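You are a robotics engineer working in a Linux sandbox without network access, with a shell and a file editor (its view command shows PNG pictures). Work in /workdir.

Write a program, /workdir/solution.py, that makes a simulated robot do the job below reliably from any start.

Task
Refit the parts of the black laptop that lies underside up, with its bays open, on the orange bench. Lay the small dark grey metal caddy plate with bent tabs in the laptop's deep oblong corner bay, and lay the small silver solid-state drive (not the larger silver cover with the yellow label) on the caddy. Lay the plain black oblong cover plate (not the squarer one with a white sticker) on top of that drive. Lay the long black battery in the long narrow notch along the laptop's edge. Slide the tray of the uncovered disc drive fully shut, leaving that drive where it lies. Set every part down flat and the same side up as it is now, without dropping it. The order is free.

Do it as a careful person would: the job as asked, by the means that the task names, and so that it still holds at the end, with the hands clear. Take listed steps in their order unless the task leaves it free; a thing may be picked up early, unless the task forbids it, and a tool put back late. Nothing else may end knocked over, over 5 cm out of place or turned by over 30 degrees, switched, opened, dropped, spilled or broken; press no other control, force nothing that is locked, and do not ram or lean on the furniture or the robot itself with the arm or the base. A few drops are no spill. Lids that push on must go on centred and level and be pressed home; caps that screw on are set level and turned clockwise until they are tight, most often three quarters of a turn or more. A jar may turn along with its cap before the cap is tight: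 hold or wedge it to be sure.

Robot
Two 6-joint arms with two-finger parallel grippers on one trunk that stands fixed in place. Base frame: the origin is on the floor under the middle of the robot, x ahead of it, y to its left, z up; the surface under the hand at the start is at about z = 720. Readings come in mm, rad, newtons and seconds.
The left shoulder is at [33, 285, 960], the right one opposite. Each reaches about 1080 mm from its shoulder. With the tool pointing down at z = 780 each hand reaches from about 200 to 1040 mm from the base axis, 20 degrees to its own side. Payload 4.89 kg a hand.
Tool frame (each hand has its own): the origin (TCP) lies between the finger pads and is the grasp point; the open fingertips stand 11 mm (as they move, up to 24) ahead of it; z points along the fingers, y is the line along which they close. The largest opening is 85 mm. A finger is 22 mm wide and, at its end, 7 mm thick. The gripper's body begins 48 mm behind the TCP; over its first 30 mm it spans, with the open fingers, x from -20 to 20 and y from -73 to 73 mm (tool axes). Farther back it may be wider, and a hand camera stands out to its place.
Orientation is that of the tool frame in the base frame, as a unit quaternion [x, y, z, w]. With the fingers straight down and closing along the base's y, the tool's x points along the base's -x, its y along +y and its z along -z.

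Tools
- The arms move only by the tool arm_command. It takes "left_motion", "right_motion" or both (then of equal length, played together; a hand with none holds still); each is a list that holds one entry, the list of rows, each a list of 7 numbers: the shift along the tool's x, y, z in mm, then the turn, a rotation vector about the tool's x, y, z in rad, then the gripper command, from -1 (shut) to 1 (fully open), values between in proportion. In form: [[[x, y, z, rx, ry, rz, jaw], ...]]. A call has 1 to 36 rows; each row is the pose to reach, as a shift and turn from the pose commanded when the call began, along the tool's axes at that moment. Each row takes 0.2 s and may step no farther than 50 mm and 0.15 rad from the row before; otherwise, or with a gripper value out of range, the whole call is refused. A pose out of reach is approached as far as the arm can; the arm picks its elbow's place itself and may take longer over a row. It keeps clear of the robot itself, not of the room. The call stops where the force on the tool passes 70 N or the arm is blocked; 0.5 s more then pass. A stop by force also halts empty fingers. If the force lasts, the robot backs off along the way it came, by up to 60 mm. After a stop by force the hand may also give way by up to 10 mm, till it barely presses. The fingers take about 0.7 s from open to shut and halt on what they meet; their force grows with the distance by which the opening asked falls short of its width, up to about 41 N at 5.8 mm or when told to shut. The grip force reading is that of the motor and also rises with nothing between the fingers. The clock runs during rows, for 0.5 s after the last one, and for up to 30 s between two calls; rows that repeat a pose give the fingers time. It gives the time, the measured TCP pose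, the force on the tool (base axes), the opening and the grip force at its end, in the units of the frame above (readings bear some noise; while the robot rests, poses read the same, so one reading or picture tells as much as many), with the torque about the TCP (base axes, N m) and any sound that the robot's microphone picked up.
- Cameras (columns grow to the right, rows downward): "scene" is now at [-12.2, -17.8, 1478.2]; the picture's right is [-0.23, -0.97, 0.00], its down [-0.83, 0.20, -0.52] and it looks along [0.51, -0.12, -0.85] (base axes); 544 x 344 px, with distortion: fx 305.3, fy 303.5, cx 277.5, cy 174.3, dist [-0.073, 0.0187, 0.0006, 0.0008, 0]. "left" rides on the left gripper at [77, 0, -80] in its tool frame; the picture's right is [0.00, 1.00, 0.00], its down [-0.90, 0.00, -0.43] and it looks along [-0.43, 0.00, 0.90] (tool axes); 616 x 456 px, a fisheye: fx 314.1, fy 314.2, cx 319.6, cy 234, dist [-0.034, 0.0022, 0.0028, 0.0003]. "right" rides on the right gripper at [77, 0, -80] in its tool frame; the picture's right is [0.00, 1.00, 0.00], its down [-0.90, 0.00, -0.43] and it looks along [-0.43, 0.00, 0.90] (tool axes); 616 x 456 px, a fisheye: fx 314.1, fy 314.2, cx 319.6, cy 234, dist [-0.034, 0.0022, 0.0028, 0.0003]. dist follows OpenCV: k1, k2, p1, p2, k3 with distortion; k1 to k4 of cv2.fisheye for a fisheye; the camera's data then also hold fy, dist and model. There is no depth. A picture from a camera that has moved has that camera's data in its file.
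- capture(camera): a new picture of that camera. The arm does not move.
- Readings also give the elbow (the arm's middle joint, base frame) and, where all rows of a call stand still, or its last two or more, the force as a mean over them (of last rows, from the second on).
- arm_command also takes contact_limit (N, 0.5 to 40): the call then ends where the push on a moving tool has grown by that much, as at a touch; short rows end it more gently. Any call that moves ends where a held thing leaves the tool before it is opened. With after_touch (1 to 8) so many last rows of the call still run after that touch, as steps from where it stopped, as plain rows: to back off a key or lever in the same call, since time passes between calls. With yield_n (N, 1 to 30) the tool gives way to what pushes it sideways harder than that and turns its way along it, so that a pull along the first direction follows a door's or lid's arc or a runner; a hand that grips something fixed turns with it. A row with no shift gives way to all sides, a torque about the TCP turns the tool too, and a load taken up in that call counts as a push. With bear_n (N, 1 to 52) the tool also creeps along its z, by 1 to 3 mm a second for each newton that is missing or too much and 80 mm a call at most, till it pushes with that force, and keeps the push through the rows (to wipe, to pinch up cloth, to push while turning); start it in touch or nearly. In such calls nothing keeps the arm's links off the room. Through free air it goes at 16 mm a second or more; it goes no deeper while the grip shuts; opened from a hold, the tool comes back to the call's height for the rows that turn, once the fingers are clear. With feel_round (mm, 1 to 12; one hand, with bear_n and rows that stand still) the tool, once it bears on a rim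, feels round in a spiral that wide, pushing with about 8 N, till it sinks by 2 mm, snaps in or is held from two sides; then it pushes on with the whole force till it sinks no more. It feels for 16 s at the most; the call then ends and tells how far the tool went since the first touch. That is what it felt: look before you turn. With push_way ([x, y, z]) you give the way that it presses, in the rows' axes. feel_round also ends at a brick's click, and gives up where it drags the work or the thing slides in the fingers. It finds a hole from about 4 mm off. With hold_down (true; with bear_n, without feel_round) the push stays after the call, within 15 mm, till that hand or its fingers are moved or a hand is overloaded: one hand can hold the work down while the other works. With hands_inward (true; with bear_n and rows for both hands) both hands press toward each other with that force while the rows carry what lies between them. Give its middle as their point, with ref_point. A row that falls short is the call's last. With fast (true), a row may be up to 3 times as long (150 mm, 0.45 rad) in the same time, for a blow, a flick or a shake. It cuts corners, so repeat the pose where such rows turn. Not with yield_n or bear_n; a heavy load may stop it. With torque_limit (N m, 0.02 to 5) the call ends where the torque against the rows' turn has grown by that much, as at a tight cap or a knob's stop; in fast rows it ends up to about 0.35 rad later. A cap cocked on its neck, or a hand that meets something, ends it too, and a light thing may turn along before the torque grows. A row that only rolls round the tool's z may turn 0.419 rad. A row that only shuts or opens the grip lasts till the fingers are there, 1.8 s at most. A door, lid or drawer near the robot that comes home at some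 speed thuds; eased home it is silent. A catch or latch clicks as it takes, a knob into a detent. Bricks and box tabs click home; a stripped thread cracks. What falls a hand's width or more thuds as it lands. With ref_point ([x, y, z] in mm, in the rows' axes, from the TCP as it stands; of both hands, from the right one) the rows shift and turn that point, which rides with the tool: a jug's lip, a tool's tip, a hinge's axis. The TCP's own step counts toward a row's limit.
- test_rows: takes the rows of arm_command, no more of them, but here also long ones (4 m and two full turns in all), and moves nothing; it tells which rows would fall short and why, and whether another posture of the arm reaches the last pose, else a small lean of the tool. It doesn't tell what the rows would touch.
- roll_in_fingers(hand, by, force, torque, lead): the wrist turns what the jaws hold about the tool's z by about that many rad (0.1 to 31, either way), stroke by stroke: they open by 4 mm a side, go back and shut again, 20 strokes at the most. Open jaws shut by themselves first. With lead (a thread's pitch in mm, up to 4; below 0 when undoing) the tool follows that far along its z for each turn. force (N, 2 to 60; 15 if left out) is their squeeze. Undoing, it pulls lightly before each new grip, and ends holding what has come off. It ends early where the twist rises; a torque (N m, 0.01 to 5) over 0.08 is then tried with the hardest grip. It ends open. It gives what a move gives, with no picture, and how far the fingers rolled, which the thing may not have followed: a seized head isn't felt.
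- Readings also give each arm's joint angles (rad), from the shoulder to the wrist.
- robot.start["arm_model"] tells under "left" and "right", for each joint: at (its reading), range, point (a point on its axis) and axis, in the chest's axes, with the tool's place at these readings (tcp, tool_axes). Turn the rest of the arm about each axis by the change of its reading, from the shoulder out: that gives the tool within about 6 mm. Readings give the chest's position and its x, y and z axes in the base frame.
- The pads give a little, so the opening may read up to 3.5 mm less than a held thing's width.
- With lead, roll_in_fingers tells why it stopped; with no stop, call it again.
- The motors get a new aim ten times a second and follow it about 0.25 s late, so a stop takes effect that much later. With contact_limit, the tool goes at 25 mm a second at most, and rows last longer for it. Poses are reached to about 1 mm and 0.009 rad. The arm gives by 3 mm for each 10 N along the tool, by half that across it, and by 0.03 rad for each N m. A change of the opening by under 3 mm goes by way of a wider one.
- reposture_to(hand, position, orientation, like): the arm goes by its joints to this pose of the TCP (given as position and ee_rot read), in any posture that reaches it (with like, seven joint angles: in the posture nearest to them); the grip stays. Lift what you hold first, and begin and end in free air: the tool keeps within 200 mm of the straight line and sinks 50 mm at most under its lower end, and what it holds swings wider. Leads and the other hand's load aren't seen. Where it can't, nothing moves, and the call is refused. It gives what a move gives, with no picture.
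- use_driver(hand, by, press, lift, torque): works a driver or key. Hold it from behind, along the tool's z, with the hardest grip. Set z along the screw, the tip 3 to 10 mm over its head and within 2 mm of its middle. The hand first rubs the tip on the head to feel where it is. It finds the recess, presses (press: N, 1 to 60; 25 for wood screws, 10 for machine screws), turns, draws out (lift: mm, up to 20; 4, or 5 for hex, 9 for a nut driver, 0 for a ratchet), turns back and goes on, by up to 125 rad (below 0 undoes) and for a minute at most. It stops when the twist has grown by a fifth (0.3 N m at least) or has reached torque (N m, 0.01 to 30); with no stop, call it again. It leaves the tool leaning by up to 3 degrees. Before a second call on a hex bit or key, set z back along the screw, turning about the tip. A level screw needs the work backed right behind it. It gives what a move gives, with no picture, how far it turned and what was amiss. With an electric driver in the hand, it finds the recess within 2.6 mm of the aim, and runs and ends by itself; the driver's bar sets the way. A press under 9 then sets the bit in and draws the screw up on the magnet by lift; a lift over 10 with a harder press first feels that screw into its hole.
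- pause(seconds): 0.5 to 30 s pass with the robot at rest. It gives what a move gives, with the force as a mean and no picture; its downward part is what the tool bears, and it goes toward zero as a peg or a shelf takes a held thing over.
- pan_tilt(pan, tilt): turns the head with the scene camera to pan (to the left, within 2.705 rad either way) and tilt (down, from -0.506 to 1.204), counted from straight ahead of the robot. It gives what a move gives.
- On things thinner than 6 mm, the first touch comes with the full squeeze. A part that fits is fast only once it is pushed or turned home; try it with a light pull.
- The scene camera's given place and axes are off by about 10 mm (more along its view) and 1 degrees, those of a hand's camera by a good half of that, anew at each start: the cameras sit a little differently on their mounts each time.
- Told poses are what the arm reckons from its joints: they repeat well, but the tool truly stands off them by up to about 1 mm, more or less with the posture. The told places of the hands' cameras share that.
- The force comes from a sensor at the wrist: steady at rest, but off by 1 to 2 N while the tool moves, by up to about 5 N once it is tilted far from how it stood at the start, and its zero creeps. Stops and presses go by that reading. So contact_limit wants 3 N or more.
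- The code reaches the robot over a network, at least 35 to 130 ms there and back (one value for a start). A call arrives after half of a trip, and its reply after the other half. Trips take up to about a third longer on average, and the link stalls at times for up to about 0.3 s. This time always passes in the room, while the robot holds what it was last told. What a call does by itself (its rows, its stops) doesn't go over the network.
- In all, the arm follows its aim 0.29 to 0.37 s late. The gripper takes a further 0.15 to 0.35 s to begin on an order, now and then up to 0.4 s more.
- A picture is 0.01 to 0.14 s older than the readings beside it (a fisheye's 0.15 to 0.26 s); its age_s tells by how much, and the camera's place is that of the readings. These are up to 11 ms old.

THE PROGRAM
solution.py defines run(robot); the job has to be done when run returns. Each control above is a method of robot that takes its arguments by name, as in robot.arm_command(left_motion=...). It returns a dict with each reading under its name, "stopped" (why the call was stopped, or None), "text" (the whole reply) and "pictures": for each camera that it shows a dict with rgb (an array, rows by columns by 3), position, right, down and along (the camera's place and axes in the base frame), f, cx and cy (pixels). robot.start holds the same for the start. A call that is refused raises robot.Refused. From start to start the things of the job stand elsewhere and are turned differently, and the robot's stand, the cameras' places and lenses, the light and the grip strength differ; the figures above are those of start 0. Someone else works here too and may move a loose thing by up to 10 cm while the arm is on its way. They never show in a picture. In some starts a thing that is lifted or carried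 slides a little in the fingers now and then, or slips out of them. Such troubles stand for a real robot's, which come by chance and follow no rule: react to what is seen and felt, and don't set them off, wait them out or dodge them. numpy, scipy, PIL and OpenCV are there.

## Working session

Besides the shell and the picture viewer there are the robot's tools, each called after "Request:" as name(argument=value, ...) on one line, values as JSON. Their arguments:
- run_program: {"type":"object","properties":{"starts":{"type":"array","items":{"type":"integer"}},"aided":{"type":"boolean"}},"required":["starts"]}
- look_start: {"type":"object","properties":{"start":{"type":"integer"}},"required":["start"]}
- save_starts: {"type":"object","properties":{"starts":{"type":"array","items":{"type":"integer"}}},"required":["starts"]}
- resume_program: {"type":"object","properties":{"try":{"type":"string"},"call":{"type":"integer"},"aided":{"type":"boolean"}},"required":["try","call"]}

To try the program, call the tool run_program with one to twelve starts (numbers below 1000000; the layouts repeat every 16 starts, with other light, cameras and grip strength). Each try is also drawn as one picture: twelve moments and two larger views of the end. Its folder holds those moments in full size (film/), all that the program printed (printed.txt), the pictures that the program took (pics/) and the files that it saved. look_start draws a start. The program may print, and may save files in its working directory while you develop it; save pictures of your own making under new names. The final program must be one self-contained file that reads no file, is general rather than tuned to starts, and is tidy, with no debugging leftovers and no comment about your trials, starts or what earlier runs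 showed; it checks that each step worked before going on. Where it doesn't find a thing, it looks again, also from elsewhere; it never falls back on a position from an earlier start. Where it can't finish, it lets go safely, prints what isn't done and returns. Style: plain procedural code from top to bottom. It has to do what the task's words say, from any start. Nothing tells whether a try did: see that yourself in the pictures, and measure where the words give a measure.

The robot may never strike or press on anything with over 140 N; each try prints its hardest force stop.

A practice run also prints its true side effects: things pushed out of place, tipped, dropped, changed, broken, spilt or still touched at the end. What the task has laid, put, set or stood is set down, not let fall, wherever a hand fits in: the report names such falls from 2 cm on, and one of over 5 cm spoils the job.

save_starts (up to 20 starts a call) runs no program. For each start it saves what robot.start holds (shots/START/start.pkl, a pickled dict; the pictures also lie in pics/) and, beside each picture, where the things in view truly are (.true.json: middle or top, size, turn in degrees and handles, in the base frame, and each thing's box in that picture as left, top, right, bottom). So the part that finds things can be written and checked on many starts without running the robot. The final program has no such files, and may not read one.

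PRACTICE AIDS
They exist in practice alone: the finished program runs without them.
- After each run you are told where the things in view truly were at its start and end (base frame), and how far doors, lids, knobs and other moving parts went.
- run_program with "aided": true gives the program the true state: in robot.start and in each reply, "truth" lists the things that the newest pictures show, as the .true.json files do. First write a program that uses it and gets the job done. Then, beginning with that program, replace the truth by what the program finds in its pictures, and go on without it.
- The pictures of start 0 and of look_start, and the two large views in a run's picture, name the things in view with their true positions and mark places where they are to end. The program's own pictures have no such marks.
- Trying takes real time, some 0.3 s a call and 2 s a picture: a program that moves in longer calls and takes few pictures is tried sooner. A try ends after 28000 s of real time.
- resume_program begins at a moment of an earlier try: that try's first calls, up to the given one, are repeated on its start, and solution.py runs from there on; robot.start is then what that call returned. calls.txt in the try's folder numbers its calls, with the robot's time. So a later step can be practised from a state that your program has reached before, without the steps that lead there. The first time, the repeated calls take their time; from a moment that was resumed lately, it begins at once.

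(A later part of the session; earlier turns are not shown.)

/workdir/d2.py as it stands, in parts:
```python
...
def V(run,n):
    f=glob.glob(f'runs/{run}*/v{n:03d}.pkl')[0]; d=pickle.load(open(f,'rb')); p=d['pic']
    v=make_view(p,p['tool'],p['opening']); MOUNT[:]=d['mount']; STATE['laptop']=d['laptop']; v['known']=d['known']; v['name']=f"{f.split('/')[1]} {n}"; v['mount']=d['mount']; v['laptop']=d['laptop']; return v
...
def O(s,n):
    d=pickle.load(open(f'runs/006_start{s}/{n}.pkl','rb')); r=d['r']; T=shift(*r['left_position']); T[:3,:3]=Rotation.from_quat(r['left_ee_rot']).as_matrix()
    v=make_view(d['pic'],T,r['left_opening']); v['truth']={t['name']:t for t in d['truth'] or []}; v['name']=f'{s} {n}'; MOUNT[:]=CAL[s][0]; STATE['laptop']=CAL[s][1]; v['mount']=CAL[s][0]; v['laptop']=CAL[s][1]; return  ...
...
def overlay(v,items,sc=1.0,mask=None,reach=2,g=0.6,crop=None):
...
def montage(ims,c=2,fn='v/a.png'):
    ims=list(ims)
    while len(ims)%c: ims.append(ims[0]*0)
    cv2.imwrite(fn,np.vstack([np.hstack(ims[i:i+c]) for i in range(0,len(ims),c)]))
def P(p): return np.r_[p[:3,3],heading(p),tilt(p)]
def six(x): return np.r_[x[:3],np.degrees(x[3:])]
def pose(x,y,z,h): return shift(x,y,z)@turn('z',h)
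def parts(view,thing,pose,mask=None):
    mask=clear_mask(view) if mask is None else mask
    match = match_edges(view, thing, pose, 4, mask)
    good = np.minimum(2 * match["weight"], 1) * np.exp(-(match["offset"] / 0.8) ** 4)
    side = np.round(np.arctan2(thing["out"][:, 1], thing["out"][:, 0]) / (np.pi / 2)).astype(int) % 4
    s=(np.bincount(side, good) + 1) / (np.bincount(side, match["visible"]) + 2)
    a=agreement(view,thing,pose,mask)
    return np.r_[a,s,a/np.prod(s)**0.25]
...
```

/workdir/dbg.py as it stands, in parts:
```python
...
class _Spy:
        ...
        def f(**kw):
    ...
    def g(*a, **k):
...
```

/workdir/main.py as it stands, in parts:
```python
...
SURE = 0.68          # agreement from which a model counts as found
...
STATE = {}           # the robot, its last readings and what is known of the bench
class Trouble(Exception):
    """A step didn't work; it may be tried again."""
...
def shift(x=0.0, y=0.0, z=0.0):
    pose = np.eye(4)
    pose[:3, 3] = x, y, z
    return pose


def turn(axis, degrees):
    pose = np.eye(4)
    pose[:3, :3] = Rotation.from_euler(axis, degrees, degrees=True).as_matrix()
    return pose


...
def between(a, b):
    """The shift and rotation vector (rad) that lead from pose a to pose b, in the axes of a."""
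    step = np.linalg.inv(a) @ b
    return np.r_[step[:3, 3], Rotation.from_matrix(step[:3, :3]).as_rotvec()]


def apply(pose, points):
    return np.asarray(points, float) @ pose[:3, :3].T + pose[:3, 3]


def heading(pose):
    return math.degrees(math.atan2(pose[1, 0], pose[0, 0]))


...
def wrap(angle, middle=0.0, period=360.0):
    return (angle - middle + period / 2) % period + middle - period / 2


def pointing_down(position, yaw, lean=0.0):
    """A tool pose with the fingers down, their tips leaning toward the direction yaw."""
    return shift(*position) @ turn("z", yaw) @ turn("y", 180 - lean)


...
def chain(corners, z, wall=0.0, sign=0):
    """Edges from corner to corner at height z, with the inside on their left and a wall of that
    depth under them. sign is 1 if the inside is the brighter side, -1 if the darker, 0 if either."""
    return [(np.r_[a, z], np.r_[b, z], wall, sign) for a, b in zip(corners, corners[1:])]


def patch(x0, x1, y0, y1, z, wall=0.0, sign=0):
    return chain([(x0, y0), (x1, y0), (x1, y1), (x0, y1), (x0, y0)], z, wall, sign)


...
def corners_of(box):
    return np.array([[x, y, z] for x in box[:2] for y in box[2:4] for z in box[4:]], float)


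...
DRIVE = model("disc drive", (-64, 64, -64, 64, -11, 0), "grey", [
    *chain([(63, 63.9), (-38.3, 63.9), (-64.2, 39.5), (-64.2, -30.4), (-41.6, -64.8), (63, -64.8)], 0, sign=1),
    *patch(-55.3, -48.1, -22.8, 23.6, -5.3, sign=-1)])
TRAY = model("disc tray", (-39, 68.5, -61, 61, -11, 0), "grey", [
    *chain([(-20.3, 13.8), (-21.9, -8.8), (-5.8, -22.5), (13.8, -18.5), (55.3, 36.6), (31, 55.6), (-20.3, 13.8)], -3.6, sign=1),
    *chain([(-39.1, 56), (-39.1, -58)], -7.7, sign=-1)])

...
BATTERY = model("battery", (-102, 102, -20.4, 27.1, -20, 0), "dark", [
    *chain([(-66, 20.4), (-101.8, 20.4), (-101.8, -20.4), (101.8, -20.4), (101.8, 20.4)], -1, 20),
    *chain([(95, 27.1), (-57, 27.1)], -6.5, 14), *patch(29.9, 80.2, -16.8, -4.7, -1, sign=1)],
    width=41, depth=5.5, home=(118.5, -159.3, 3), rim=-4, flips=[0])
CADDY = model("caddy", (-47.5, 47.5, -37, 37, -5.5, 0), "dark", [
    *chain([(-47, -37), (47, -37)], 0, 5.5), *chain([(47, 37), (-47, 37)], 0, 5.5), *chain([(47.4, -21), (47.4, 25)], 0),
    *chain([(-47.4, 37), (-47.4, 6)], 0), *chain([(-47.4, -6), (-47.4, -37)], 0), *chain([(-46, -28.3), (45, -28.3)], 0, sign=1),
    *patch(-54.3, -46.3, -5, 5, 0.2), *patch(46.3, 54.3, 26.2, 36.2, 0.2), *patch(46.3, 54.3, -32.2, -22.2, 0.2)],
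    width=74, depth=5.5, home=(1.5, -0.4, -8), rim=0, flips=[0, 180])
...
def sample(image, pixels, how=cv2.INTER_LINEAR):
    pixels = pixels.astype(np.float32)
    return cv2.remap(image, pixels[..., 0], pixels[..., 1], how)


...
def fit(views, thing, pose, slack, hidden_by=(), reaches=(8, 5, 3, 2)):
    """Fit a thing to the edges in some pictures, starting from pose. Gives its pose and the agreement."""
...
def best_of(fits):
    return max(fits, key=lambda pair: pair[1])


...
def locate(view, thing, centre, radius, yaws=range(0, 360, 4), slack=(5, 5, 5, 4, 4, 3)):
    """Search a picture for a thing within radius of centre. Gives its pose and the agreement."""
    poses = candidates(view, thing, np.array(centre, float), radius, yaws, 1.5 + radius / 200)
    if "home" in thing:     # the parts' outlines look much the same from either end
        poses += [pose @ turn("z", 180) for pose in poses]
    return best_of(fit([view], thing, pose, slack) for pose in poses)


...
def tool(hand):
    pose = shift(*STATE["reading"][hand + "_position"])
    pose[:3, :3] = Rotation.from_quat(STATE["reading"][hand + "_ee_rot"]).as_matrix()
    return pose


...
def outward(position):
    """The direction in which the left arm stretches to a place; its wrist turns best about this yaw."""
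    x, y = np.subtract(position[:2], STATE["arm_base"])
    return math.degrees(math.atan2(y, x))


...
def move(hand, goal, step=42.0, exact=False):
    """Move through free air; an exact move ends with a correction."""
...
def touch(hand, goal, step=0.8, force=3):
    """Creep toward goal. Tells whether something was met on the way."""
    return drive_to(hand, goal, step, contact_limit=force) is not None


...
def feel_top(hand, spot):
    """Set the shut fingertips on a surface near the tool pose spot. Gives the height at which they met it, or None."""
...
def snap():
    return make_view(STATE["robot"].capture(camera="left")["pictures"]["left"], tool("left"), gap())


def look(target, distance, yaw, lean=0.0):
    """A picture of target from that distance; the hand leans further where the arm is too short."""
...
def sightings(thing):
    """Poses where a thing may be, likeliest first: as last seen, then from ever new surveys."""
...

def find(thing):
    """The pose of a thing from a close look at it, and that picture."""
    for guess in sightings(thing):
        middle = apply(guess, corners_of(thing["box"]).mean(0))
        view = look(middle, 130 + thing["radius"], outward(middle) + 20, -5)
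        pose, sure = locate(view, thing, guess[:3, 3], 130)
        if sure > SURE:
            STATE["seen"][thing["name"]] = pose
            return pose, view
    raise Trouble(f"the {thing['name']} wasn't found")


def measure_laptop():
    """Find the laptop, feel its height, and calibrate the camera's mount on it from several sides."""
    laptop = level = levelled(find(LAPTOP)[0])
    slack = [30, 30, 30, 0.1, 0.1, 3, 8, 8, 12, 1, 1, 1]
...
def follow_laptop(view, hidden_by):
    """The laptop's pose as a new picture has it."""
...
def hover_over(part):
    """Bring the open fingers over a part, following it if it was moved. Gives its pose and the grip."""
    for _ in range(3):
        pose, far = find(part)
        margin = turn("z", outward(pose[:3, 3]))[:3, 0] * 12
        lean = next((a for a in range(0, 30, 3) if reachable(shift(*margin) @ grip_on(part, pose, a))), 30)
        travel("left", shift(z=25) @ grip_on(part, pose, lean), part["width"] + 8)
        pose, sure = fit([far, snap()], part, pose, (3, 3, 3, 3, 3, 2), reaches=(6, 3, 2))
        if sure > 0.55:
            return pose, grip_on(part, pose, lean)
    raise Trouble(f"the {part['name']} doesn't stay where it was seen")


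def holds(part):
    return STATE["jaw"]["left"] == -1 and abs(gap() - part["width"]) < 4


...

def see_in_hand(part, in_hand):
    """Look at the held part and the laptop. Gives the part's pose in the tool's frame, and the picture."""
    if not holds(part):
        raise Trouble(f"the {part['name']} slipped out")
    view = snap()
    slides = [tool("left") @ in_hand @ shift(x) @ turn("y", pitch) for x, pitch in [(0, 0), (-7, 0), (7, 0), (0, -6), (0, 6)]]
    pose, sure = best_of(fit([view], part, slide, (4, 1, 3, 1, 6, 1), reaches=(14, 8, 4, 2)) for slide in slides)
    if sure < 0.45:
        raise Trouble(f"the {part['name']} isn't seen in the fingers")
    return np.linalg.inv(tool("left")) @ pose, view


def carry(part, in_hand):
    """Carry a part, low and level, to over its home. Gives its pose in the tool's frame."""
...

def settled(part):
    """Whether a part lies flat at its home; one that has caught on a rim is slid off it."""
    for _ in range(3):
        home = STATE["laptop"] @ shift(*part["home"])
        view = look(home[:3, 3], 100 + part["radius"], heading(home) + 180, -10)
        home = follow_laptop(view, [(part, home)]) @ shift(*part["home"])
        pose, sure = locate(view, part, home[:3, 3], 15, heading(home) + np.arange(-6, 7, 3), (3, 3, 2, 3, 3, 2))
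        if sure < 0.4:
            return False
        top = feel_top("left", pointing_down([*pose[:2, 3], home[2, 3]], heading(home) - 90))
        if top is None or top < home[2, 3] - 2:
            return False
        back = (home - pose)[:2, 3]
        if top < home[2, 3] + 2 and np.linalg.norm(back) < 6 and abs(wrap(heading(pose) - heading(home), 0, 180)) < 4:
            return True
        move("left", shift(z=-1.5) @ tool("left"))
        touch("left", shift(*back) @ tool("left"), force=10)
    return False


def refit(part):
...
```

View /workdir/v/a.png

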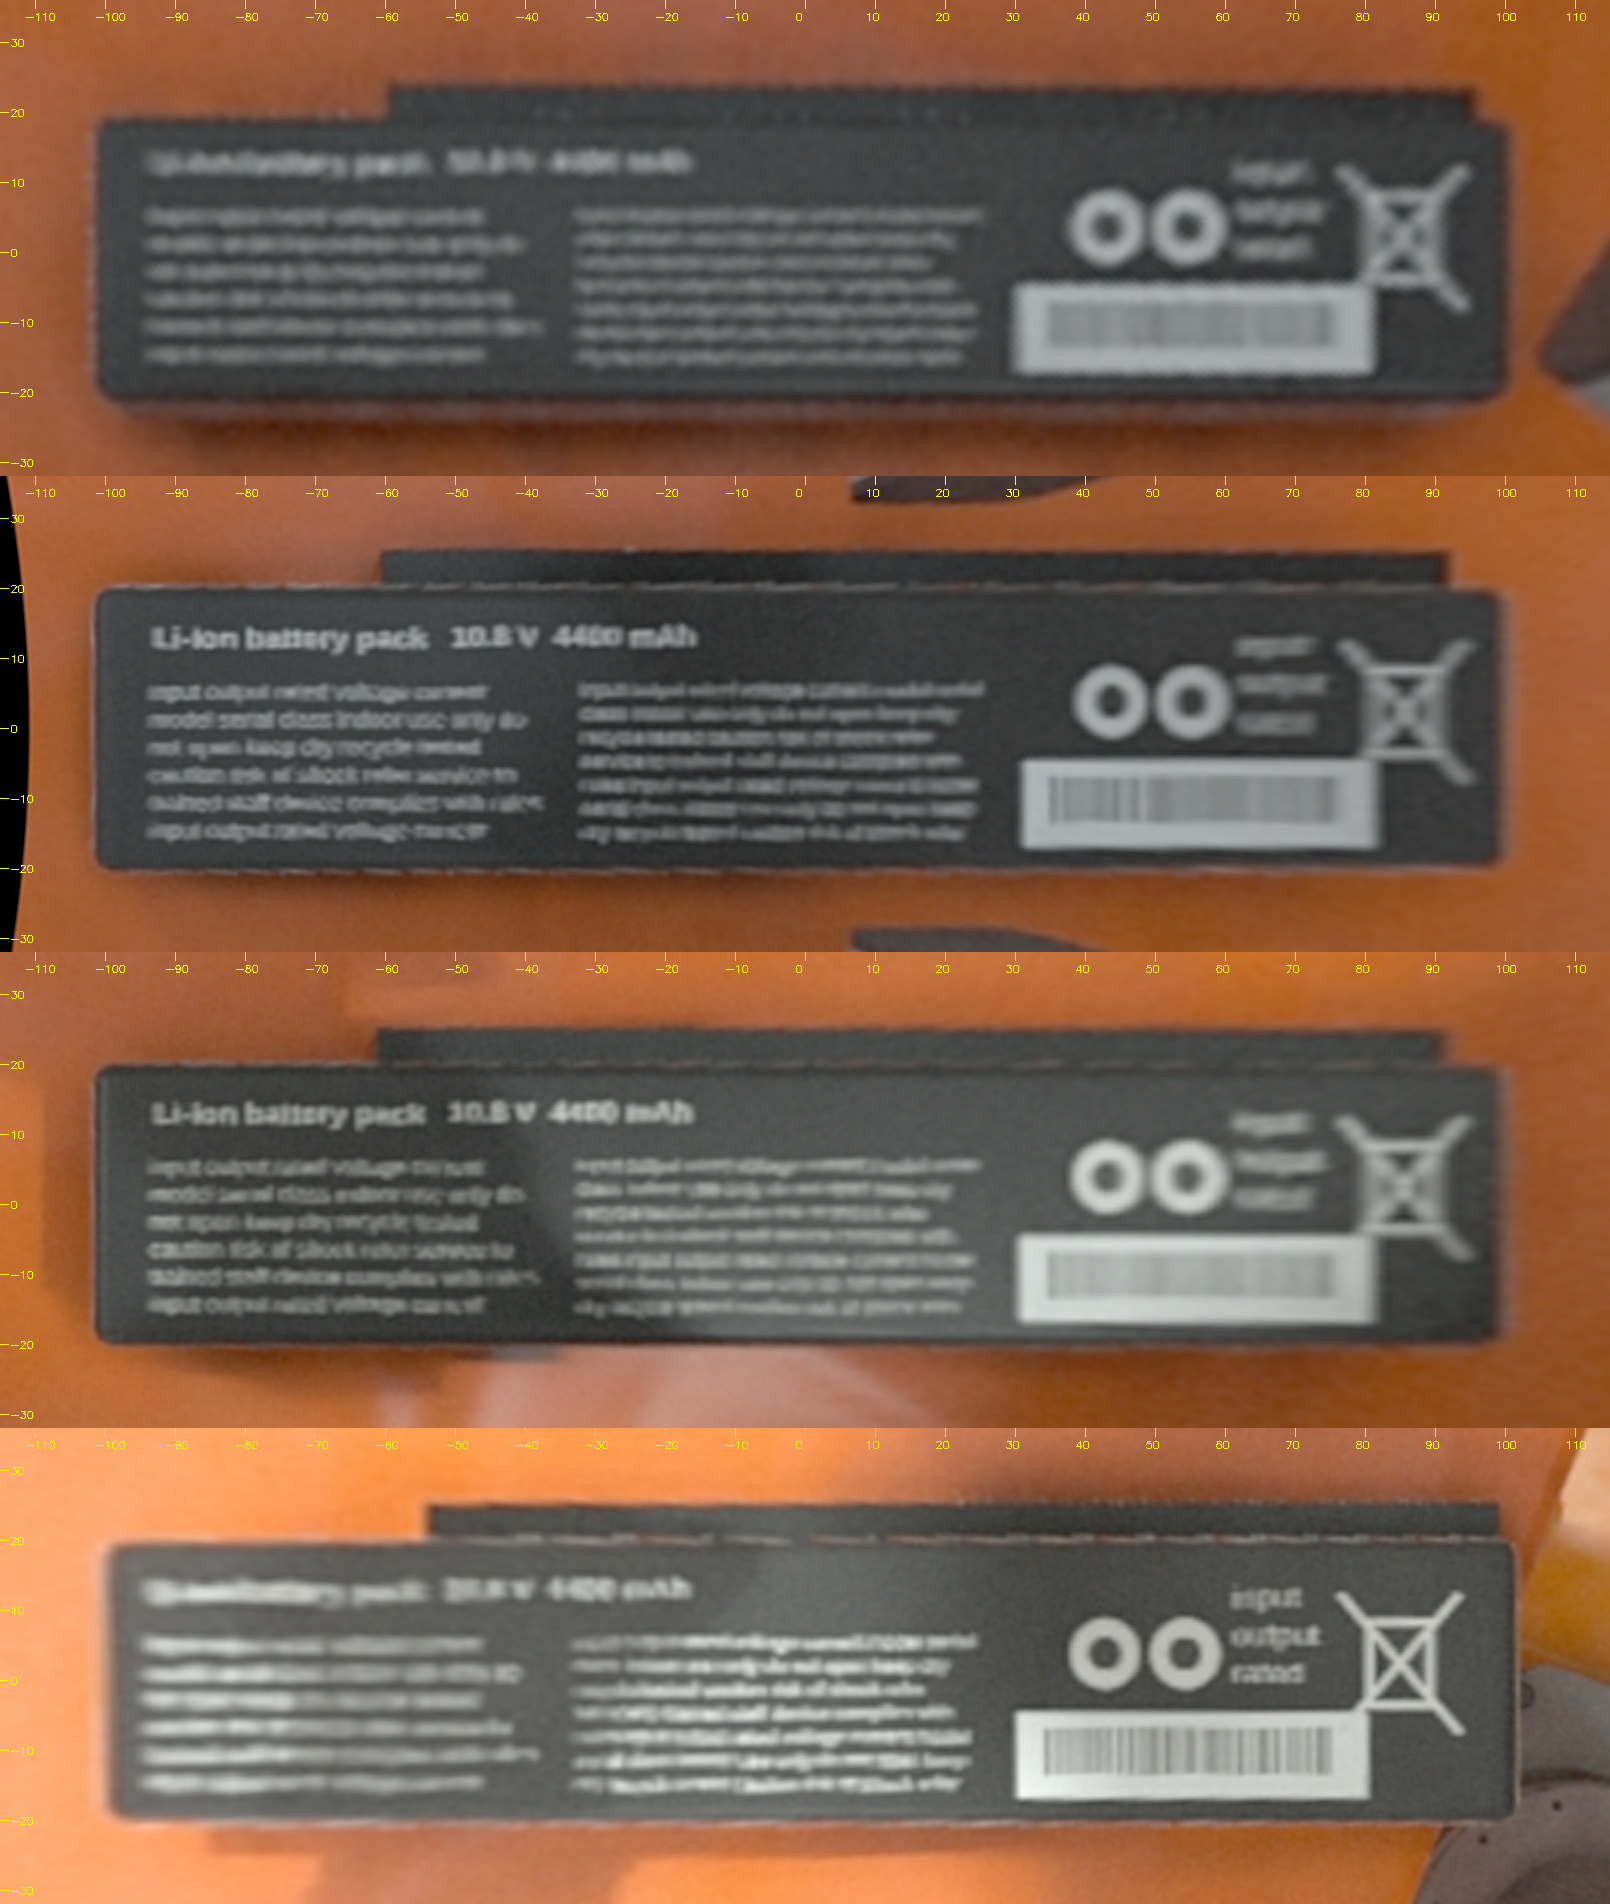

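```bash
cd /workdir; cat > ed.py <<'E'
class Ed:
    def __init__(s,f='main.py'): s.f=f; s.s=open(f).read()
    def rep(s,a,b):
        assert s.s.count(a)==1,(s.s.count(a),a); s.s=s.s.replace(a,b)
    def fn(s,name,text):
        i=s.s.index('def %s('%name); j=s.s.find('\n\n\n',i); j=len(s.s)-1 if j<0 else j
        s.s=s.s[:i]+text.strip('\n')+s.s[j:]
    def save(s):
        open(s.f,'w').write(s.s); open('solution.py','w').write(s.s+open('dbg.py').read())
E
python - <<'E'
from ed import *
e=Ed()
e.rep('pixels[..., 1], how)','pixels[..., 1], how, borderMode=cv2.BORDER_REPLICATE)')
e.rep('*patch(29.9, 80.2, -16.8, -4.7, -1, sign=1)]','*patch(30.2, 80.6, -16.7, -4.4, 0, sign=1)]')
e.rep('''    *chain([(-20.3, 13.8), (-21.9, -8.8), (-5.8, -22.5), (13.8, -18.5), (55.3, 36.6), (31, 55.6), (-20.3, 13.8)], -3.6, sign=1),
    *chain([(-39.1, 56), (-39.1, -58)], -7.7, sign=-1)])''','''    *chain([(-20.3, 13.8), (-21.9, -8.8), (-5.8, -22.5), (13.8, -18.5), (55.3, 36.6), (31, 55.6), (-20.3, 13.8)], -3.6, sign=1)])''')
e.save()
E
cat > t19.py <<'E'
from d2 import *
ims=[]
for n in (13,14,16):
    v=V('008',n); d,q=fit([v],DRIVE,pose(659.6,107.3,763,95),(3,3,.3,.2,.2,2))
    fs=[fit([v], TRAY, d @ shift(x), (5, 0.5, 0.3, 0.1, 0.1, 0.5)) for x in range(0, 100, 6)]
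    t,q2=best_of(fs); print(n,P(d),round(q,2),six(between(d,t)),round(q2,2),sorted(round(float(f[1]),2) for f in fs)[-6:])
    if n<16: ims.append(overlay(v,[(DRIVE,d),(TRAY,t)],2,crop=(150,60,400,300)))
v=V('008',47); L=v['laptop']; p,q=fit([v],CADDY,L@shift(*CADDY['home'])@turn('z',180),(3,3,2,3,3,2)); print(six(between(L@shift(*CADDY['home'])@turn('z',180),p)),parts(v,CADDY,p))
ims.append(overlay(v,[(CADDY,p)],2,crop=(120,60,400,300)))
v=V('008',41); p,q=fit([v],CADDY,pose(279.7,63.4,726,17),(1,1,1,1,1,1)); print(P(p),parts(v,CADDY,p)); ims.append(overlay(v,[(CADDY,p)],2,crop=(120,20,400,300)))
montage(ims,2)
H=np.linalg.inv(V('008',31)['tool'])@pose(423.3,5.8,785,-81)
for n in range(31,38):
    v=V('008',n); fs=[fit([v],BATTERY,v['tool']@H@shift(x)@turn('y',a),(4,1,3,1,6,1),reaches=(14,8,4,2)) for x,a in [(0, 0), (-7, 0), (7, 0), (0, -6), (0, 6)]]
    print(n,six(between(v['tool']@H,fs[0][0])),parts(v,BATTERY,fs[0][0]),[(round(float(between(v['tool']@H,p)[0]),1),round(float(q),2)) for p,q in fs])
E
python t19.py
```

```text
13 [659.48 108.55 763.1   95.04   0.06] 0.88 [60.42  0.46 -0.02  0.   -0.    0.22] 0.9 [0.22, 0.24, 0.25, 0.89, 0.9, 0.9]
14 [659.67 105.93 763.07  94.97   0.03] 0.84 [ 0.3   0.46 -0.05  0.    0.    0.3 ] 0.89 [0.18, 0.2, 0.22, 0.23, 0.89, 0.89]
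16 [660.04 106.26 763.14  94.96   0.07] 0.84 [ 0.39  0.48 -0.03  0.   -0.    0.26] 0.89 [0.19, 0.2, 0.2, 0.22, 0.89, 0.89]
[-0.32 -0.01 -0.22  0.03  0.59 -0.19] [0.73 0.6  0.71 0.89 0.78 1.  ]
[279.74  63.55 725.6   17.03   0.39] [0.85 0.94 0.77 0.81 0.91 1.  ]
31 [-0.    0.13 -0.12  0.09 -0.11 -0.18] [0.88 0.93 0.91 0.73 0.96 1.  ] [(-0.0, 0.88), (-0.0, 0.88), (8.0, 0.61), (-0.0, 0.88), (7.9, 0.37)]
32 [-0.89 -0.11 -0.4  -0.01 -0.04 -0.21] [0.81 0.92 0.89 0.68 0.78 1.  ] [(-0.9, 0.81), (-1.0, 0.82), (7.1, 0.6), (-1.0, 0.83), (7.5, 0.39)]
33 [-0.73 -0.11 -0.07  0.09 -0.26 -0.23] [0.67 0.78 0.54 0.73 0.64 1.  ] [(-0.7, 0.67), (-0.7, 0.66), (7.2, 0.6), (-0.7, 0.66), (13.2, 0.4)]
34 [-0.22 -0.17  0.62 -0.41  0.08 -0.16] [0.85 0.83 0.76 0.86 0.95 1.  ] [(-0.2, 0.85), (-0.2, 0.84), (7.6, 0.68), (7.6, 0.68), (11.8, 0.47)]
35 [-0.45  0.18  0.36 -0.13  0.12 -0.18] [0.8  0.93 0.67 0.67 0.97 1.  ] [(-0.4, 0.8), (7.4, 0.67), (7.4, 0.68), (4.6, 0.43), (12.5, 0.5)]
36 [-0.48 -0.39  0.04 -0.17  0.09 -0.17] [0.79 0.93 0.61 0.7  0.97 1.  ] [(-0.5, 0.79), (0.7, 0.81), (7.4, 0.67), (4.5, 0.43), (8.9, 0.52)]
37 [-0.41 -0.18  0.09 -0.12  0.22 -0.28] [0.64 0.42 0.6  0.7  0.97 1.  ] [(-0.4, 0.64), (7.4, 0.63), (7.3, 0.69), (4.4, 0.48), (11.7, 0.51)]
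```

View /workdir/v/a.png

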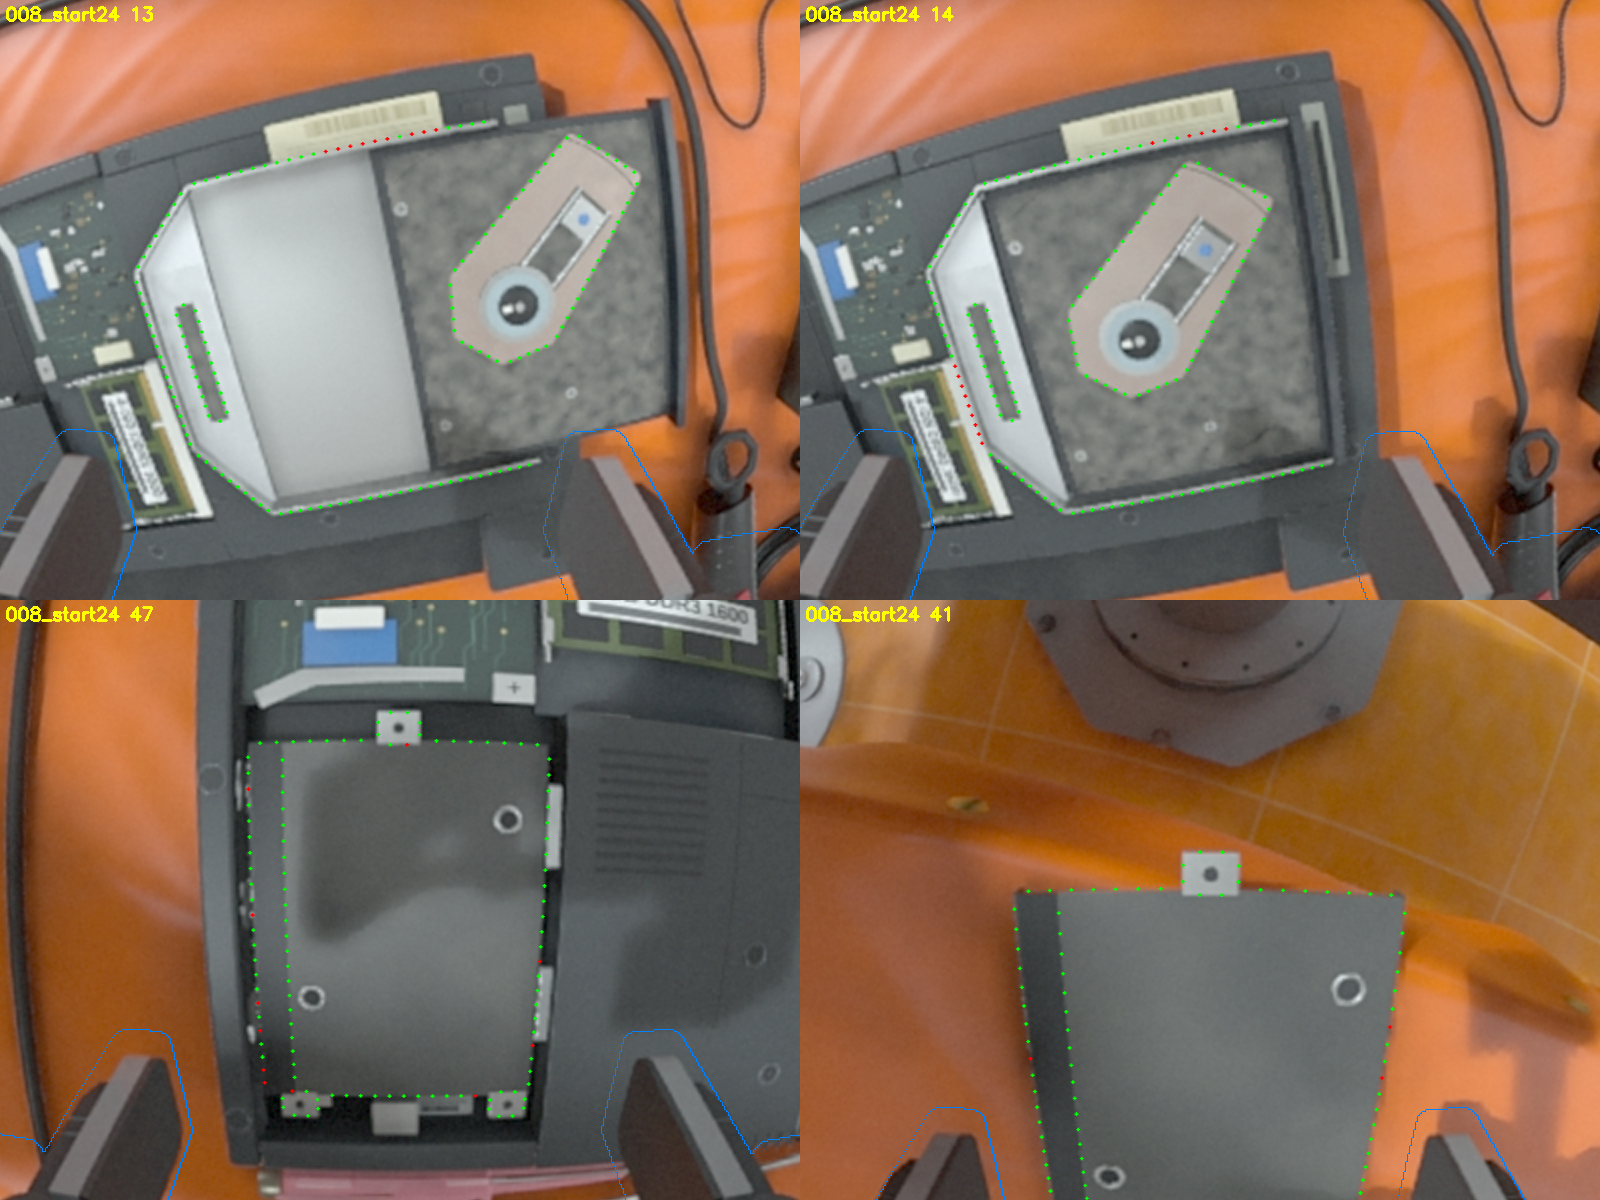

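```bash
cd /workdir; python - <<'E'
from ed import *
e=Ed()
e.rep('''    *chain([(-66, 20.4), (-101.8, 20.4), (-101.8, -20.4), (101.8, -20.4), (101.8, 20.4)], -1, 20),
    *chain([(95, 27.1), (-57, 27.1)], -6.5, 14), *patch(30.2, 80.6, -16.7, -4.4, 0, sign=1)],''',
'''    *chain([(-66, 20.4), (-101.8, 20.4), (-101.8, -20.4), (101.8, -20.4), (101.8, 20.4)], -1, 20, sign=-1),
    *chain([(95, 27.1), (-57.5, 27.1), (-57.5, 20)], -6.5, 14, sign=-1),
    *patch(30.2, 80.6, -16.7, -4.4, 0, sign=1),                                         # label and text
    *chain([(-94.3, 7), (-94.3, -16)], 0, sign=1), *chain([(-33, 7), (-33, -16)], 0, sign=1)],''')
e.save()
E
cat > t20.py <<'E'
from d2 import *
H=np.linalg.inv(V('008',31)['tool'])@pose(423.3,5.8,785,-81)
S=[(0, 0), (-7, 0), (7, 0), (0, -6), (0, 6)]
def go(v,H):
    fs=[fit([v],BATTERY,v['tool']@H@shift(x)@turn('y',a),(4,1,3,1,6,1),reaches=(14,8,4,2)) for x,a in S]
    print(v['name'],six(between(v['tool']@H,fs[0][0])).round(1),parts(v,BATTERY,fs[0][0]),[(round(float(between(v['tool']@H,p)[0]),1),round(float(q),2)) for p,q in fs[1:]])
for n in range(31,38): go(V('008',n),H)
for s in (16,17,18,21,22,23):
    v=O(s,'bat_held'); g=v['tool']@shift(0,0,16.5)@turn('y',180)
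    p,q=best_of(fit([v],BATTERY,g@turn('z',f),(4,1,3,1,6,1),reaches=(14,8,4,2)) for f in (0,180)); H=np.linalg.inv(v['tool'])@p
    go(v,H); go(O(s,'bat_over'),H)
for n in (19,26,29,30):
    v=V('008',n)
    p,q=fit([v],BATTERY,pose(423.3,5.6,740,-81),(3,3,.5,.5,.5,2),reaches=(4,3,2)); print(n,P(p),parts(v,BATTERY,p))
E
python t20.py
```

```text
008_start24 31 [ 0.3  0.2 -0.1 -0.  -0.  -0.2] [0.73 0.93 0.87 0.39 0.93 1.  ] [(0.6, 0.73), (8.7, 0.51), (0.3, 0.74), (0.3, 0.74)]
008_start24 32 [-0.6 -0.1 -0.5 -0.1  0.  -0.2] [0.63 0.92 0.82 0.24 0.84 1.  ] [(0.7, 0.58), (8.0, 0.5), (-0.7, 0.63), (-0.6, 0.61)]
008_start24 33 [-0.3 -0.1  0.  -0.1 -0.1 -0.2] [0.5  0.86 0.38 0.28 0.67 1.  ] [(-10.2, 0.43), (8.7, 0.55), (-0.3, 0.5), (-0.6, 0.48)]
008_start24 34 [ 0.6 -0.1  1.1  0.5  1.2 -0.4] [0.68 0.47 0.67 0.73 0.94 1.  ] [(-5.6, 0.51), (9.5, 0.6), (0.6, 0.68), (0.6, 0.39)]
008_start24 35 [-0.1  0.1 -0.  -0.1  0.  -0.2] [0.64 0.92 0.53 0.36 0.96 1.  ] [(-8.3, 0.42), (8.5, 0.58), (-0.1, 0.64), (1.7, 0.28)]
008_start24 36 [-0.1 -0.4 -0.3 -0.1  0.  -0.1] [0.65 0.93 0.54 0.37 0.96 1.  ] [(-4.1, 0.56), (8.5, 0.58), (-0.1, 0.65), (1.5, 0.29)]
008_start24 37 [-0.1 -0.2 -0.2 -0.   0.  -0.2] [0.49 0.34 0.48 0.36 0.97 1.  ] [(-8.5, 0.38), (8.3, 0.59), (-0.1, 0.48), (1.9, 0.28)]
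16 bat_held [-0.  -0.  -0.1  0.2  0.   0. ] [0.69 0.47 0.97 0.52 0.97 1.  ] [(-7.5, 0.39), (4.4, 0.54), (-0.0, 0.68), (-0.1, 0.69)]
16 bat_over [ 0.  -0.2  0.4  0.6  0.2 -0.1] [0.7  0.58 0.61 0.73 0.91 1.  ] [(-7.4, 0.41), (4.7, 0.45), (0.0, 0.7), (2.4, 0.31)]Traceback (most recent call last):
  File "/workdir/t20.py", line 9, in <module>
    v=O(s,'bat_held'); g=v['tool']@shift(0,0,16.5)@turn('y',180)
  File "/workdir/d2.py", line 11, in O
    d=pickle.load(open(f'runs/006_start{s}/{n}.pkl','rb')); r=d['r']; T=shift(*r['left_position']); T[:3,:3]=Rotation.from_quat(r['left_ee_rot']).as_matrix()
                  ~~~~^^^^^^^^^^^^^^^^^^^^^^^^^^^^^^^^^^^
FileNotFoundError: [Errno 2] No such file or directory: 'runs/006_start17/bat_held.pkl'
```

```bash
cd /workdir; python - <<'E'
from ed import *
e=Ed()
e.rep('''    *chain([(-66, 20.4), (-101.8, 20.4), (-101.8, -20.4), (101.8, -20.4), (101.8, 20.4)], -1, 20, sign=-1),
    *chain([(95, 27.1), (-57.5, 27.1), (-57.5, 20)], -6.5, 14, sign=-1),
    *patch(30.2, 80.6, -16.7, -4.4, 0, sign=1),                                         # label and text
    *chain([(-94.3, 7), (-94.3, -16)], 0, sign=1), *chain([(-33, 7), (-33, -16)], 0, sign=1)],''',
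'''    *chain([(-66, 20.4), (-101.8, 20.4), (-101.8, -20.4), (101.8, -20.4), (101.8, 20.4)], -1, 20),
    *chain([(95, 27.1), (-57, 27.1)], -6.5, 14), *patch(30.2, 80.6, -16.7, -4.4, 0, sign=1)],''')
e.fn('find','''
def find(thing):
    """The pose of a thing from a close look along it, and that picture."""
    for pose in sightings(thing):
        for _ in range(2):
            middle = apply(pose, corners_of(thing["box"]).mean(0))
            view = look(middle, 130 + thing["radius"], wrap(heading(pose), outward(middle), 180), -5)
            guess, (pose, sure) = pose, locate(view, thing, pose[:3, 3], 130)
            if sure > SURE:
                STATE["seen"][thing["name"]] = pose
                return pose, view
            if sure < 0.5 or np.linalg.norm((pose - guess)[:2, 3]) < 20:
                break
    raise Trouble(f"the {thing['name']} wasn't found")
''')
e.rep('''        pose, sure = fit([far, snap()], part, pose, (3, 3, 3, 3, 3, 2), reaches=(6, 3, 2))
        if sure > 0.55:
''','''        near = snap()
        pose, _ = fit([far, near], part, pose, (3, 3, 3, 3, 3, 2), reaches=(6, 3, 2))
        if fit([near], part, pose, (1, 1, 1, 1, 1, 1), reaches=(3, 2))[1] > 0.6:
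''')
e.fn('see_in_hand','''
def see_in_hand(part, in_hand):
    """Look at the held part, which may have slid. Gives its pose in the tool's frame, and the picture."""
    if not holds(part):
        raise Trouble(f"the {part['name']} slipped out")
    view = snap()
    starts = [tool("left") @ in_hand @ shift(x) @ turn("y", pitch) for x, pitch in [(0, 0), (-7, 0), (7, 0), (0, -6), (0, 6)]]
    fits = [fit([view], part, start, (4, 1, 3, 1, 6, 1), reaches=(14, 8, 4, 2)) for start in starts]
    pose, sure = best_of([fits[0]] + [(pose, sure - 0.1) for pose, sure in fits[1:]])
    if sure < 0.4:
        raise Trouble(f"the {part['name']} isn't seen in the fingers")
    return np.linalg.inv(tool("left")) @ pose, view
''')
e.fn('settled','''
def settled(part):
    """Whether a part is felt at its height at its home and not seen askew; if it is off, it is slid there."""
    for _ in range(3):
        home = STATE["laptop"] @ shift(*part["home"])
        view = look(home[:3, 3], 100 + part["radius"], heading(home) + 180, -10)
        home = follow_laptop(view, [(part, home)]) @ shift(*part["home"])
        starts = [home @ shift(x, y, z) @ turn("z", flip) for flip in part["flips"]
                  for x, y, z in [(0, 0, 0), (-6, 0, 4), (6, 0, 4), (0, -5, 4), (0, 5, 4)]]
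        pose, sure = best_of(fit([view], part, start, (3, 3, 3, 4, 4, 2)) for start in starts)
        top = feel_top("left", pointing_down(home[:3, 3], heading(home) - 90))
        if top is None or top < home[2, 3] - 1.8:
            return False
        back, skew = (home - pose)[:2, 3], wrap(heading(pose) - heading(home), 0, 180)
        if top < home[2, 3] + 2.2 and (sure < SURE or np.linalg.norm(back) < 6 and abs(skew) < 5):
            return True
        move("left", shift(z=-1.5) @ tool("left"))
        touch("left", shift(*back) @ tool("left"), force=10)
    return False
''')
e.save()
E
python -c "import solution"
```

```text
(no output)
```

Request:
run_program(starts=[25,28,31], aided=true)

```text
start 25: the program ran to its end; ended at 574 s after 313 calls; force stops 0; side effects: none; picture: runs/009_start25/film.png
truly, at the start (base frame, mm): disk caddy middle [316.0, 269.0, 723.0], turned -15.0 degrees; laptop disk bay top [640.0, -74.0, 739.0], turned -85.0 degrees; solid-state drive middle [948.0, 83.0, 747.0], turned -103.0 degrees; laptop battery middle [329.0, -24.0, 730.0], turned 132.0 degrees; laptop battery bay top [783.0, 56.0, 735.0], turned -85.0 degrees; service cover middle [369.0, -281.0, 721.0], turned 132.0 degrees; disc tray middle [653.0, 189.0, 756.0], slid to 60.0 (shut 0.0, open 95.0); range dial middle [637.0, 402.0, 756.0], turned to -0.0 degrees (shut 0.0, open 330.0); red meter plug middle [601.0, 366.0, 758.0], turned -102.0 degrees; driver bit middle [590.0, -312.0, 747.0], turned -87.0 degrees; screw case middle [635.0, -319.0, 750.0], turned -91.0 degrees; black meter plug middle [618.0, 446.0, 758.0], turned -102.0 degrees; zero knob middle [654.0, 358.0, 755.0], turned to -0.0 degrees (shut -90.0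, open 90.0); prying pick middle [679.0, -306.0, 745.0], turned -91.0 degrees; test lead middle [657.0, 414.0, 748.0]; flat screwdriver middle [715.0, -171.0, 729.0], turned 11.0 degrees
truly, at the end (base frame, mm): laptop disk bay top [640.0, -74.0, 739.0], turned -85.0 degrees; laptop battery middle [785.0, 57.0, 745.0], turned 96.0 degrees; laptop battery bay top [783.0, 56.0, 735.0], turned -85.0 degrees; service cover middle [638.0, -58.0, 753.0], turned -175.0 degrees; disc tray middle [659.0, 127.0, 756.0], slid to 0.0 (shut 0.0, open 95.0); near memory clip middle [667.0, 12.0, 748.0], turned to 0.0 degrees (shut 0.0, open 4.0); memory module middle [701.0, 20.0, 746.0], turned -85.0 degrees; opened laptop middle [696.0, 31.0, 740.0], turned -85.0 degrees; mains tester middle [672.0, -161.0, 727.0], turned 5.0 degrees; far memory clip middle [736.0, 18.0, 748.0], turned to 0.0 degrees (shut 0.0, open 4.0); black laptop lid middle [695.0, 31.0, 723.0], turned to -0.0 degrees (shut 0.0, open 125.0); flat screwdriver middle [715.0, -171.0, 729.0], turned 11.0 degrees; disc drive middle [661.0, 107.0, 758.0], turned -85.0 degrees; drive spindle middle [660.0, 109.0, 760.0], turned to 0.0 degrees (shut 0.0, open 360.0); hair dryer cord middle [543.0, -203.0, 726.0]; laser sled middle [632.0, 135.0, 760.0], slid to 0.0 (shut 0.0, open 16.0)
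truly, parts that move: disc tray slides from 0 (shut) to 95 (open) mm: 60 at the start, 0 to 60 on the way, 0 at the end; range dial turns from 0 (shut) to 330 (open) degrees: -0 at the start, -0 to -0 on the way, -0 at the end; zero knob turns from -90 (shut) to 90 (open) degrees: -0 at the start, -0 to -0 on the way, -0 at the end; laser sled slides from 0 (shut) to 16 (open) mm: 0 at the start, 0 to 0 on the way, 0 at the end; drive spindle turns from 0 (shut) to 360 (open) degrees: -0 at the start, -0 to -0 on the way, 0 at the end; clear case lid turns from 0 (shut) to 180 (open) degrees: 180 at the start, 180 to 180 on the way, 180 at the end; tweezer arm turns from 0 (shut) to 3 (open) degrees: -0 at the start, -0 to -0 on the way, -0 at the end; near memory clip turns from 0 (shut) to 4 (open) degrees: 0 at the start, 0 to 0 on the way, 0 at the end
Trouble: the tray isn't seen
Trouble: the battery isn't seen in the fingers
Trouble: stopped in row 3 (left hand): the held thing left the tool; the commanded pose is now the measured one
All parts are in place and the tray is shut.
robot time 574.1 calls 313 real 526

start 28: the program ran to its end; ended at 542 s after 298 calls; force stops 0; side effects: none; picture: runs/009_start28/film.png
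truly, at the start (base frame, mm): disk caddy middle [441.0, 214.0, 723.0], turned 11.0 degrees; laptop disk bay top [690.0, -24.0, 739.0], turned -85.0 degrees; solid-state drive middle [998.0, 133.0, 747.0], turned -103.0 degrees; laptop battery middle [452.0, 13.0, 730.0], turned -50.0 degrees; laptop battery bay top [833.0, 106.0, 735.0], turned -85.0 degrees; service cover middle [355.0, -281.0, 721.0], turned 112.0 degrees; disc tray middle [703.0, 239.0, 756.0], slid to 60.0 (shut 0.0, open 95.0); driver bit middle [640.0, -262.0, 747.0], turned -87.0 degrees; screw case middle [685.0, -269.0, 750.0], turned -91.0 degrees; prying pick middle [729.0, -256.0, 745.0], turned -91.0 degrees; clear case lid middle [683.0, -350.0, 756.0], turned to 180.0 degrees (shut 0.0, open 180.0); hair dryer cord middle [593.0, -153.0, 726.0]; rosin lump middle [692.0, -343.0, 744.0], turned -90.0 degrees; flat screwdriver middle [765.0, -121.0, 729.0], turned 11.0 degrees; eraser middle [688.0, -374.0, 746.0], turned -111.0 degrees; red meter plug middle [651.0, 416.0, 758.0], turned -102.0 degrees
truly, at the end (base frame, mm): laptop disk bay top [690.0, -24.0, 739.0], turned -85.0 degrees; laptop battery middle [835.0, 106.0, 745.0], turned 95.0 degrees; laptop battery bay top [833.0, 106.0, 735.0], turned -85.0 degrees; service cover middle [688.0, -9.0, 753.0], turned 5.0 degrees; disc tray middle [709.0, 178.0, 756.0], slid to 0.0 (shut 0.0, open 95.0); near memory clip middle [717.0, 62.0, 748.0], turned to 0.0 degrees (shut 0.0, open 4.0); memory module middle [751.0, 70.0, 746.0], turned -85.0 degrees; opened laptop middle [746.0, 81.0, 740.0], turned -85.0 degrees; far memory clip middle [786.0, 68.0, 748.0], turned to 0.0 degrees (shut 0.0, open 4.0); mains tester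 middle [723.0, -111.0, 727.0], turned 5.0 degrees; black laptop lid middle [745.0, 81.0, 723.0], turned to -0.0 degrees (shut 0.0, open 125.0); flat screwdriver middle [765.0, -121.0, 729.0], turned 11.0 degrees; disc drive middle [710.0, 159.0, 758.0], turned -85.0 degrees; drive spindle middle [710.0, 161.0, 760.0], turned to -0.0 degrees (shut 0.0, open 360.0); hair dryer cord middle [593.0, -153.0, 726.0]; laser sled middle [682.0, 186.0, 760.0], slid to 0.0 (shut 0.0, open 16.0)
truly, parts that move: disc tray slides from 0 (shut) to 95 (open) mm: 60 at the start, 0 to 60 on the way, 0 at the end; clear case lid turns from 0 (shut) to 180 (open) degrees: 180 at the start, 180 to 180 on the way, 180 at the end; range dial turns from 0 (shut) to 330 (open) degrees: -0 at the start, -0 to -0 on the way, -0 at the end; zero knob turns from -90 (shut) to 90 (open) degrees: -0 at the start, -0 to -0 on the way, -0 at the end; laser sled slides from 0 (shut) to 16 (open) mm: 0 at the start, 0 to 0 on the way, 0 at the end; tweezer arm turns from 0 (shut) to 3 (open) degrees: -0 at the start, -0 to -0 on the way, -0 at the end; silver laptop lid turns from 0 (shut) to 130 (open) degrees: -0 at the start, -0 to -0 on the way, -0 at the end; near memory clip turns from 0 (shut) to 4 (open) degrees: 0 at the start, 0 to 0 on the way, 0 at the end
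All parts are in place and the tray is shut.
robot time 542.2 calls 298 real 522

start 31: the program crashed; ended at 238 s after 132 calls; force stops 0; side effects: none; picture: runs/009_start31/film.png
truly, at the start (base frame, mm): disk caddy middle [268.0, 274.0, 720.0], turned -177.0 degrees; laptop disk bay top [640.0, -74.0, 739.0], turned -85.0 degrees; solid-state drive middle [948.0, 83.0, 747.0], turned -103.0 degrees; laptop battery middle [454.0, -20.0, 730.0], turned -85.0 degrees; laptop battery bay top [783.0, 56.0, 735.0], turned -85.0 degrees; service cover middle [375.0, -284.0, 721.0], turned -121.0 degrees; disc tray middle [653.0, 189.0, 756.0], slid to 60.0 (shut 0.0, open 95.0); prying pick middle [679.0, -306.0, 745.0], turned -91.0 degrees; flat screwdriver middle [715.0, -171.0, 729.0], turned 11.0 degrees; mains tester middle [672.0, -161.0, 727.0], turned 5.0 degrees; screw case middle [635.0, -319.0, 750.0], turned -91.0 degrees; driver bit middle [590.0, -312.0, 747.0], turned -87.0 degrees; barrel plug middle [829.0, -234.0, 726.0], turned -163.0 degrees; red meter plug middle [601.0, 366.0, 758.0], turned -102.0 degrees; zero knob middle [654.0, 358.0, 755.0], turned to -0.0 degrees (shut -90.0, open 90.0); hair dryer cord middle [543.0, -203.0, 726.0]
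truly, at the end (base frame, mm): disk caddy middle [268.0, 274.0, 720.0], turned -177.0 degrees; laptop disk bay top [640.0, -74.0, 739.0], turned -85.0 degrees; solid-state drive middle [948.0, 83.0, 747.0], turned -103.0 degrees; laptop battery middle [454.0, -20.0, 730.0], turned -85.0 degrees; laptop battery bay top [783.0, 56.0, 735.0], turned -85.0 degrees; service cover middle [375.0, -284.0, 721.0], turned -121.0 degrees; disc tray middle [659.0, 128.0, 756.0], slid to 0.0 (shut 0.0, open 95.0); hair dryer cord middle [543.0, -203.0, 726.0]; near memory clip middle [667.0, 12.0, 748.0], turned to 0.0 degrees (shut 0.0, open 4.0); laser sled middle [632.0, 136.0, 760.0], slid to 0.0 (shut 0.0, open 16.0); disc drive middle [660.0, 109.0, 758.0], turned -85.0 degrees; drive spindle middle [660.0, 111.0, 760.0], turned to -0.0 degrees (shut 0.0, open 360.0); mains tester middle [672.0, -161.0, 727.0], turned 5.0 degrees; opened laptop middle [696.0, 31.0, 740.0], turned -85.0 degrees; black laptop lid middle [695.0, 31.0, 723.0], turned to -0.0 degrees (shut 0.0, open 125.0); memory module middle [701.0, 20.0, 746.0], turned -85.0 degrees
truly, parts that move: disc tray slides from 0 (shut) to 95 (open) mm: 60 at the start, -0 to 60 on the way, 0 at the end; zero knob turns from -90 (shut) to 90 (open) degrees: -0 at the start, -0 to -0 on the way, -0 at the end; laser sled slides from 0 (shut) to 16 (open) mm: 0 at the start, 0 to 0 on the way, 0 at the end; range dial turns from 0 (shut) to 330 (open) degrees: -0 at the start, -0 to -0 on the way, -0 at the end; drive spindle turns from 0 (shut) to 360 (open) degrees: -0 at the start, -0 to -0 on the way, -0 at the end; clear case lid turns from 0 (shut) to 180 (open) degrees: 180 at the start, 180 to 180 on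 the way, 180 at the end; tweezer arm turns from 0 (shut) to 3 (open) degrees: -0 at the start, -0 to -0 on the way, -0 at the end; near memory clip turns from 0 (shut) to 4 (open) degrees: 0 at the start, 0 to 0 on the way, 0 at the end
Trouble: the pictures of the laptop don't agree
Traceback (most recent call last):
  File "solution.py", line 813, in run
    _run(_Spy(robot))
    ~~~~^^^^^^^^^^^^^
  File "solution.py", line 736, in run
    attempt(refit, BATTERY)
    ~~~~~~~^^^^^^^^^^^^^^^^
  File "solution.py", line 721, in attempt
    step(*arguments)
    ~~~~^^^^^^^^^^^^
  File "solution.py", line 661, in refit
    lower(part, carry(part, pick(part)))
                            ~~~~^^^^^^
  File "solution.py", line 780, in g
    try: r = f(*a, **k)
             ~^^^^^^^^^
  File "solution.py", line 572, in pick
    pose, grip = hover_over(part)
                 ~~~~~~~~~~^^^^^^
  File "solution.py", line 784, in g
    s = show(r, *a, **k)
  File "solution.py", line 803, in <lambda>
    _wrap('hover_over', lambda r, p: (p['name'], _P(r[0]), _N['fit'], 'lean', round(180 - tilt(r[1]))))
                                                                                          ~~~~^^^^^^
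  File "solution.py", line 66, in tilt
    return math.degrees(math.acos(min(1.0, pose[2, 2])))
                        ~~~~~~~~~^^^^^^^^^^^^^^^^^^^^^^
ValueError: math domain error
```

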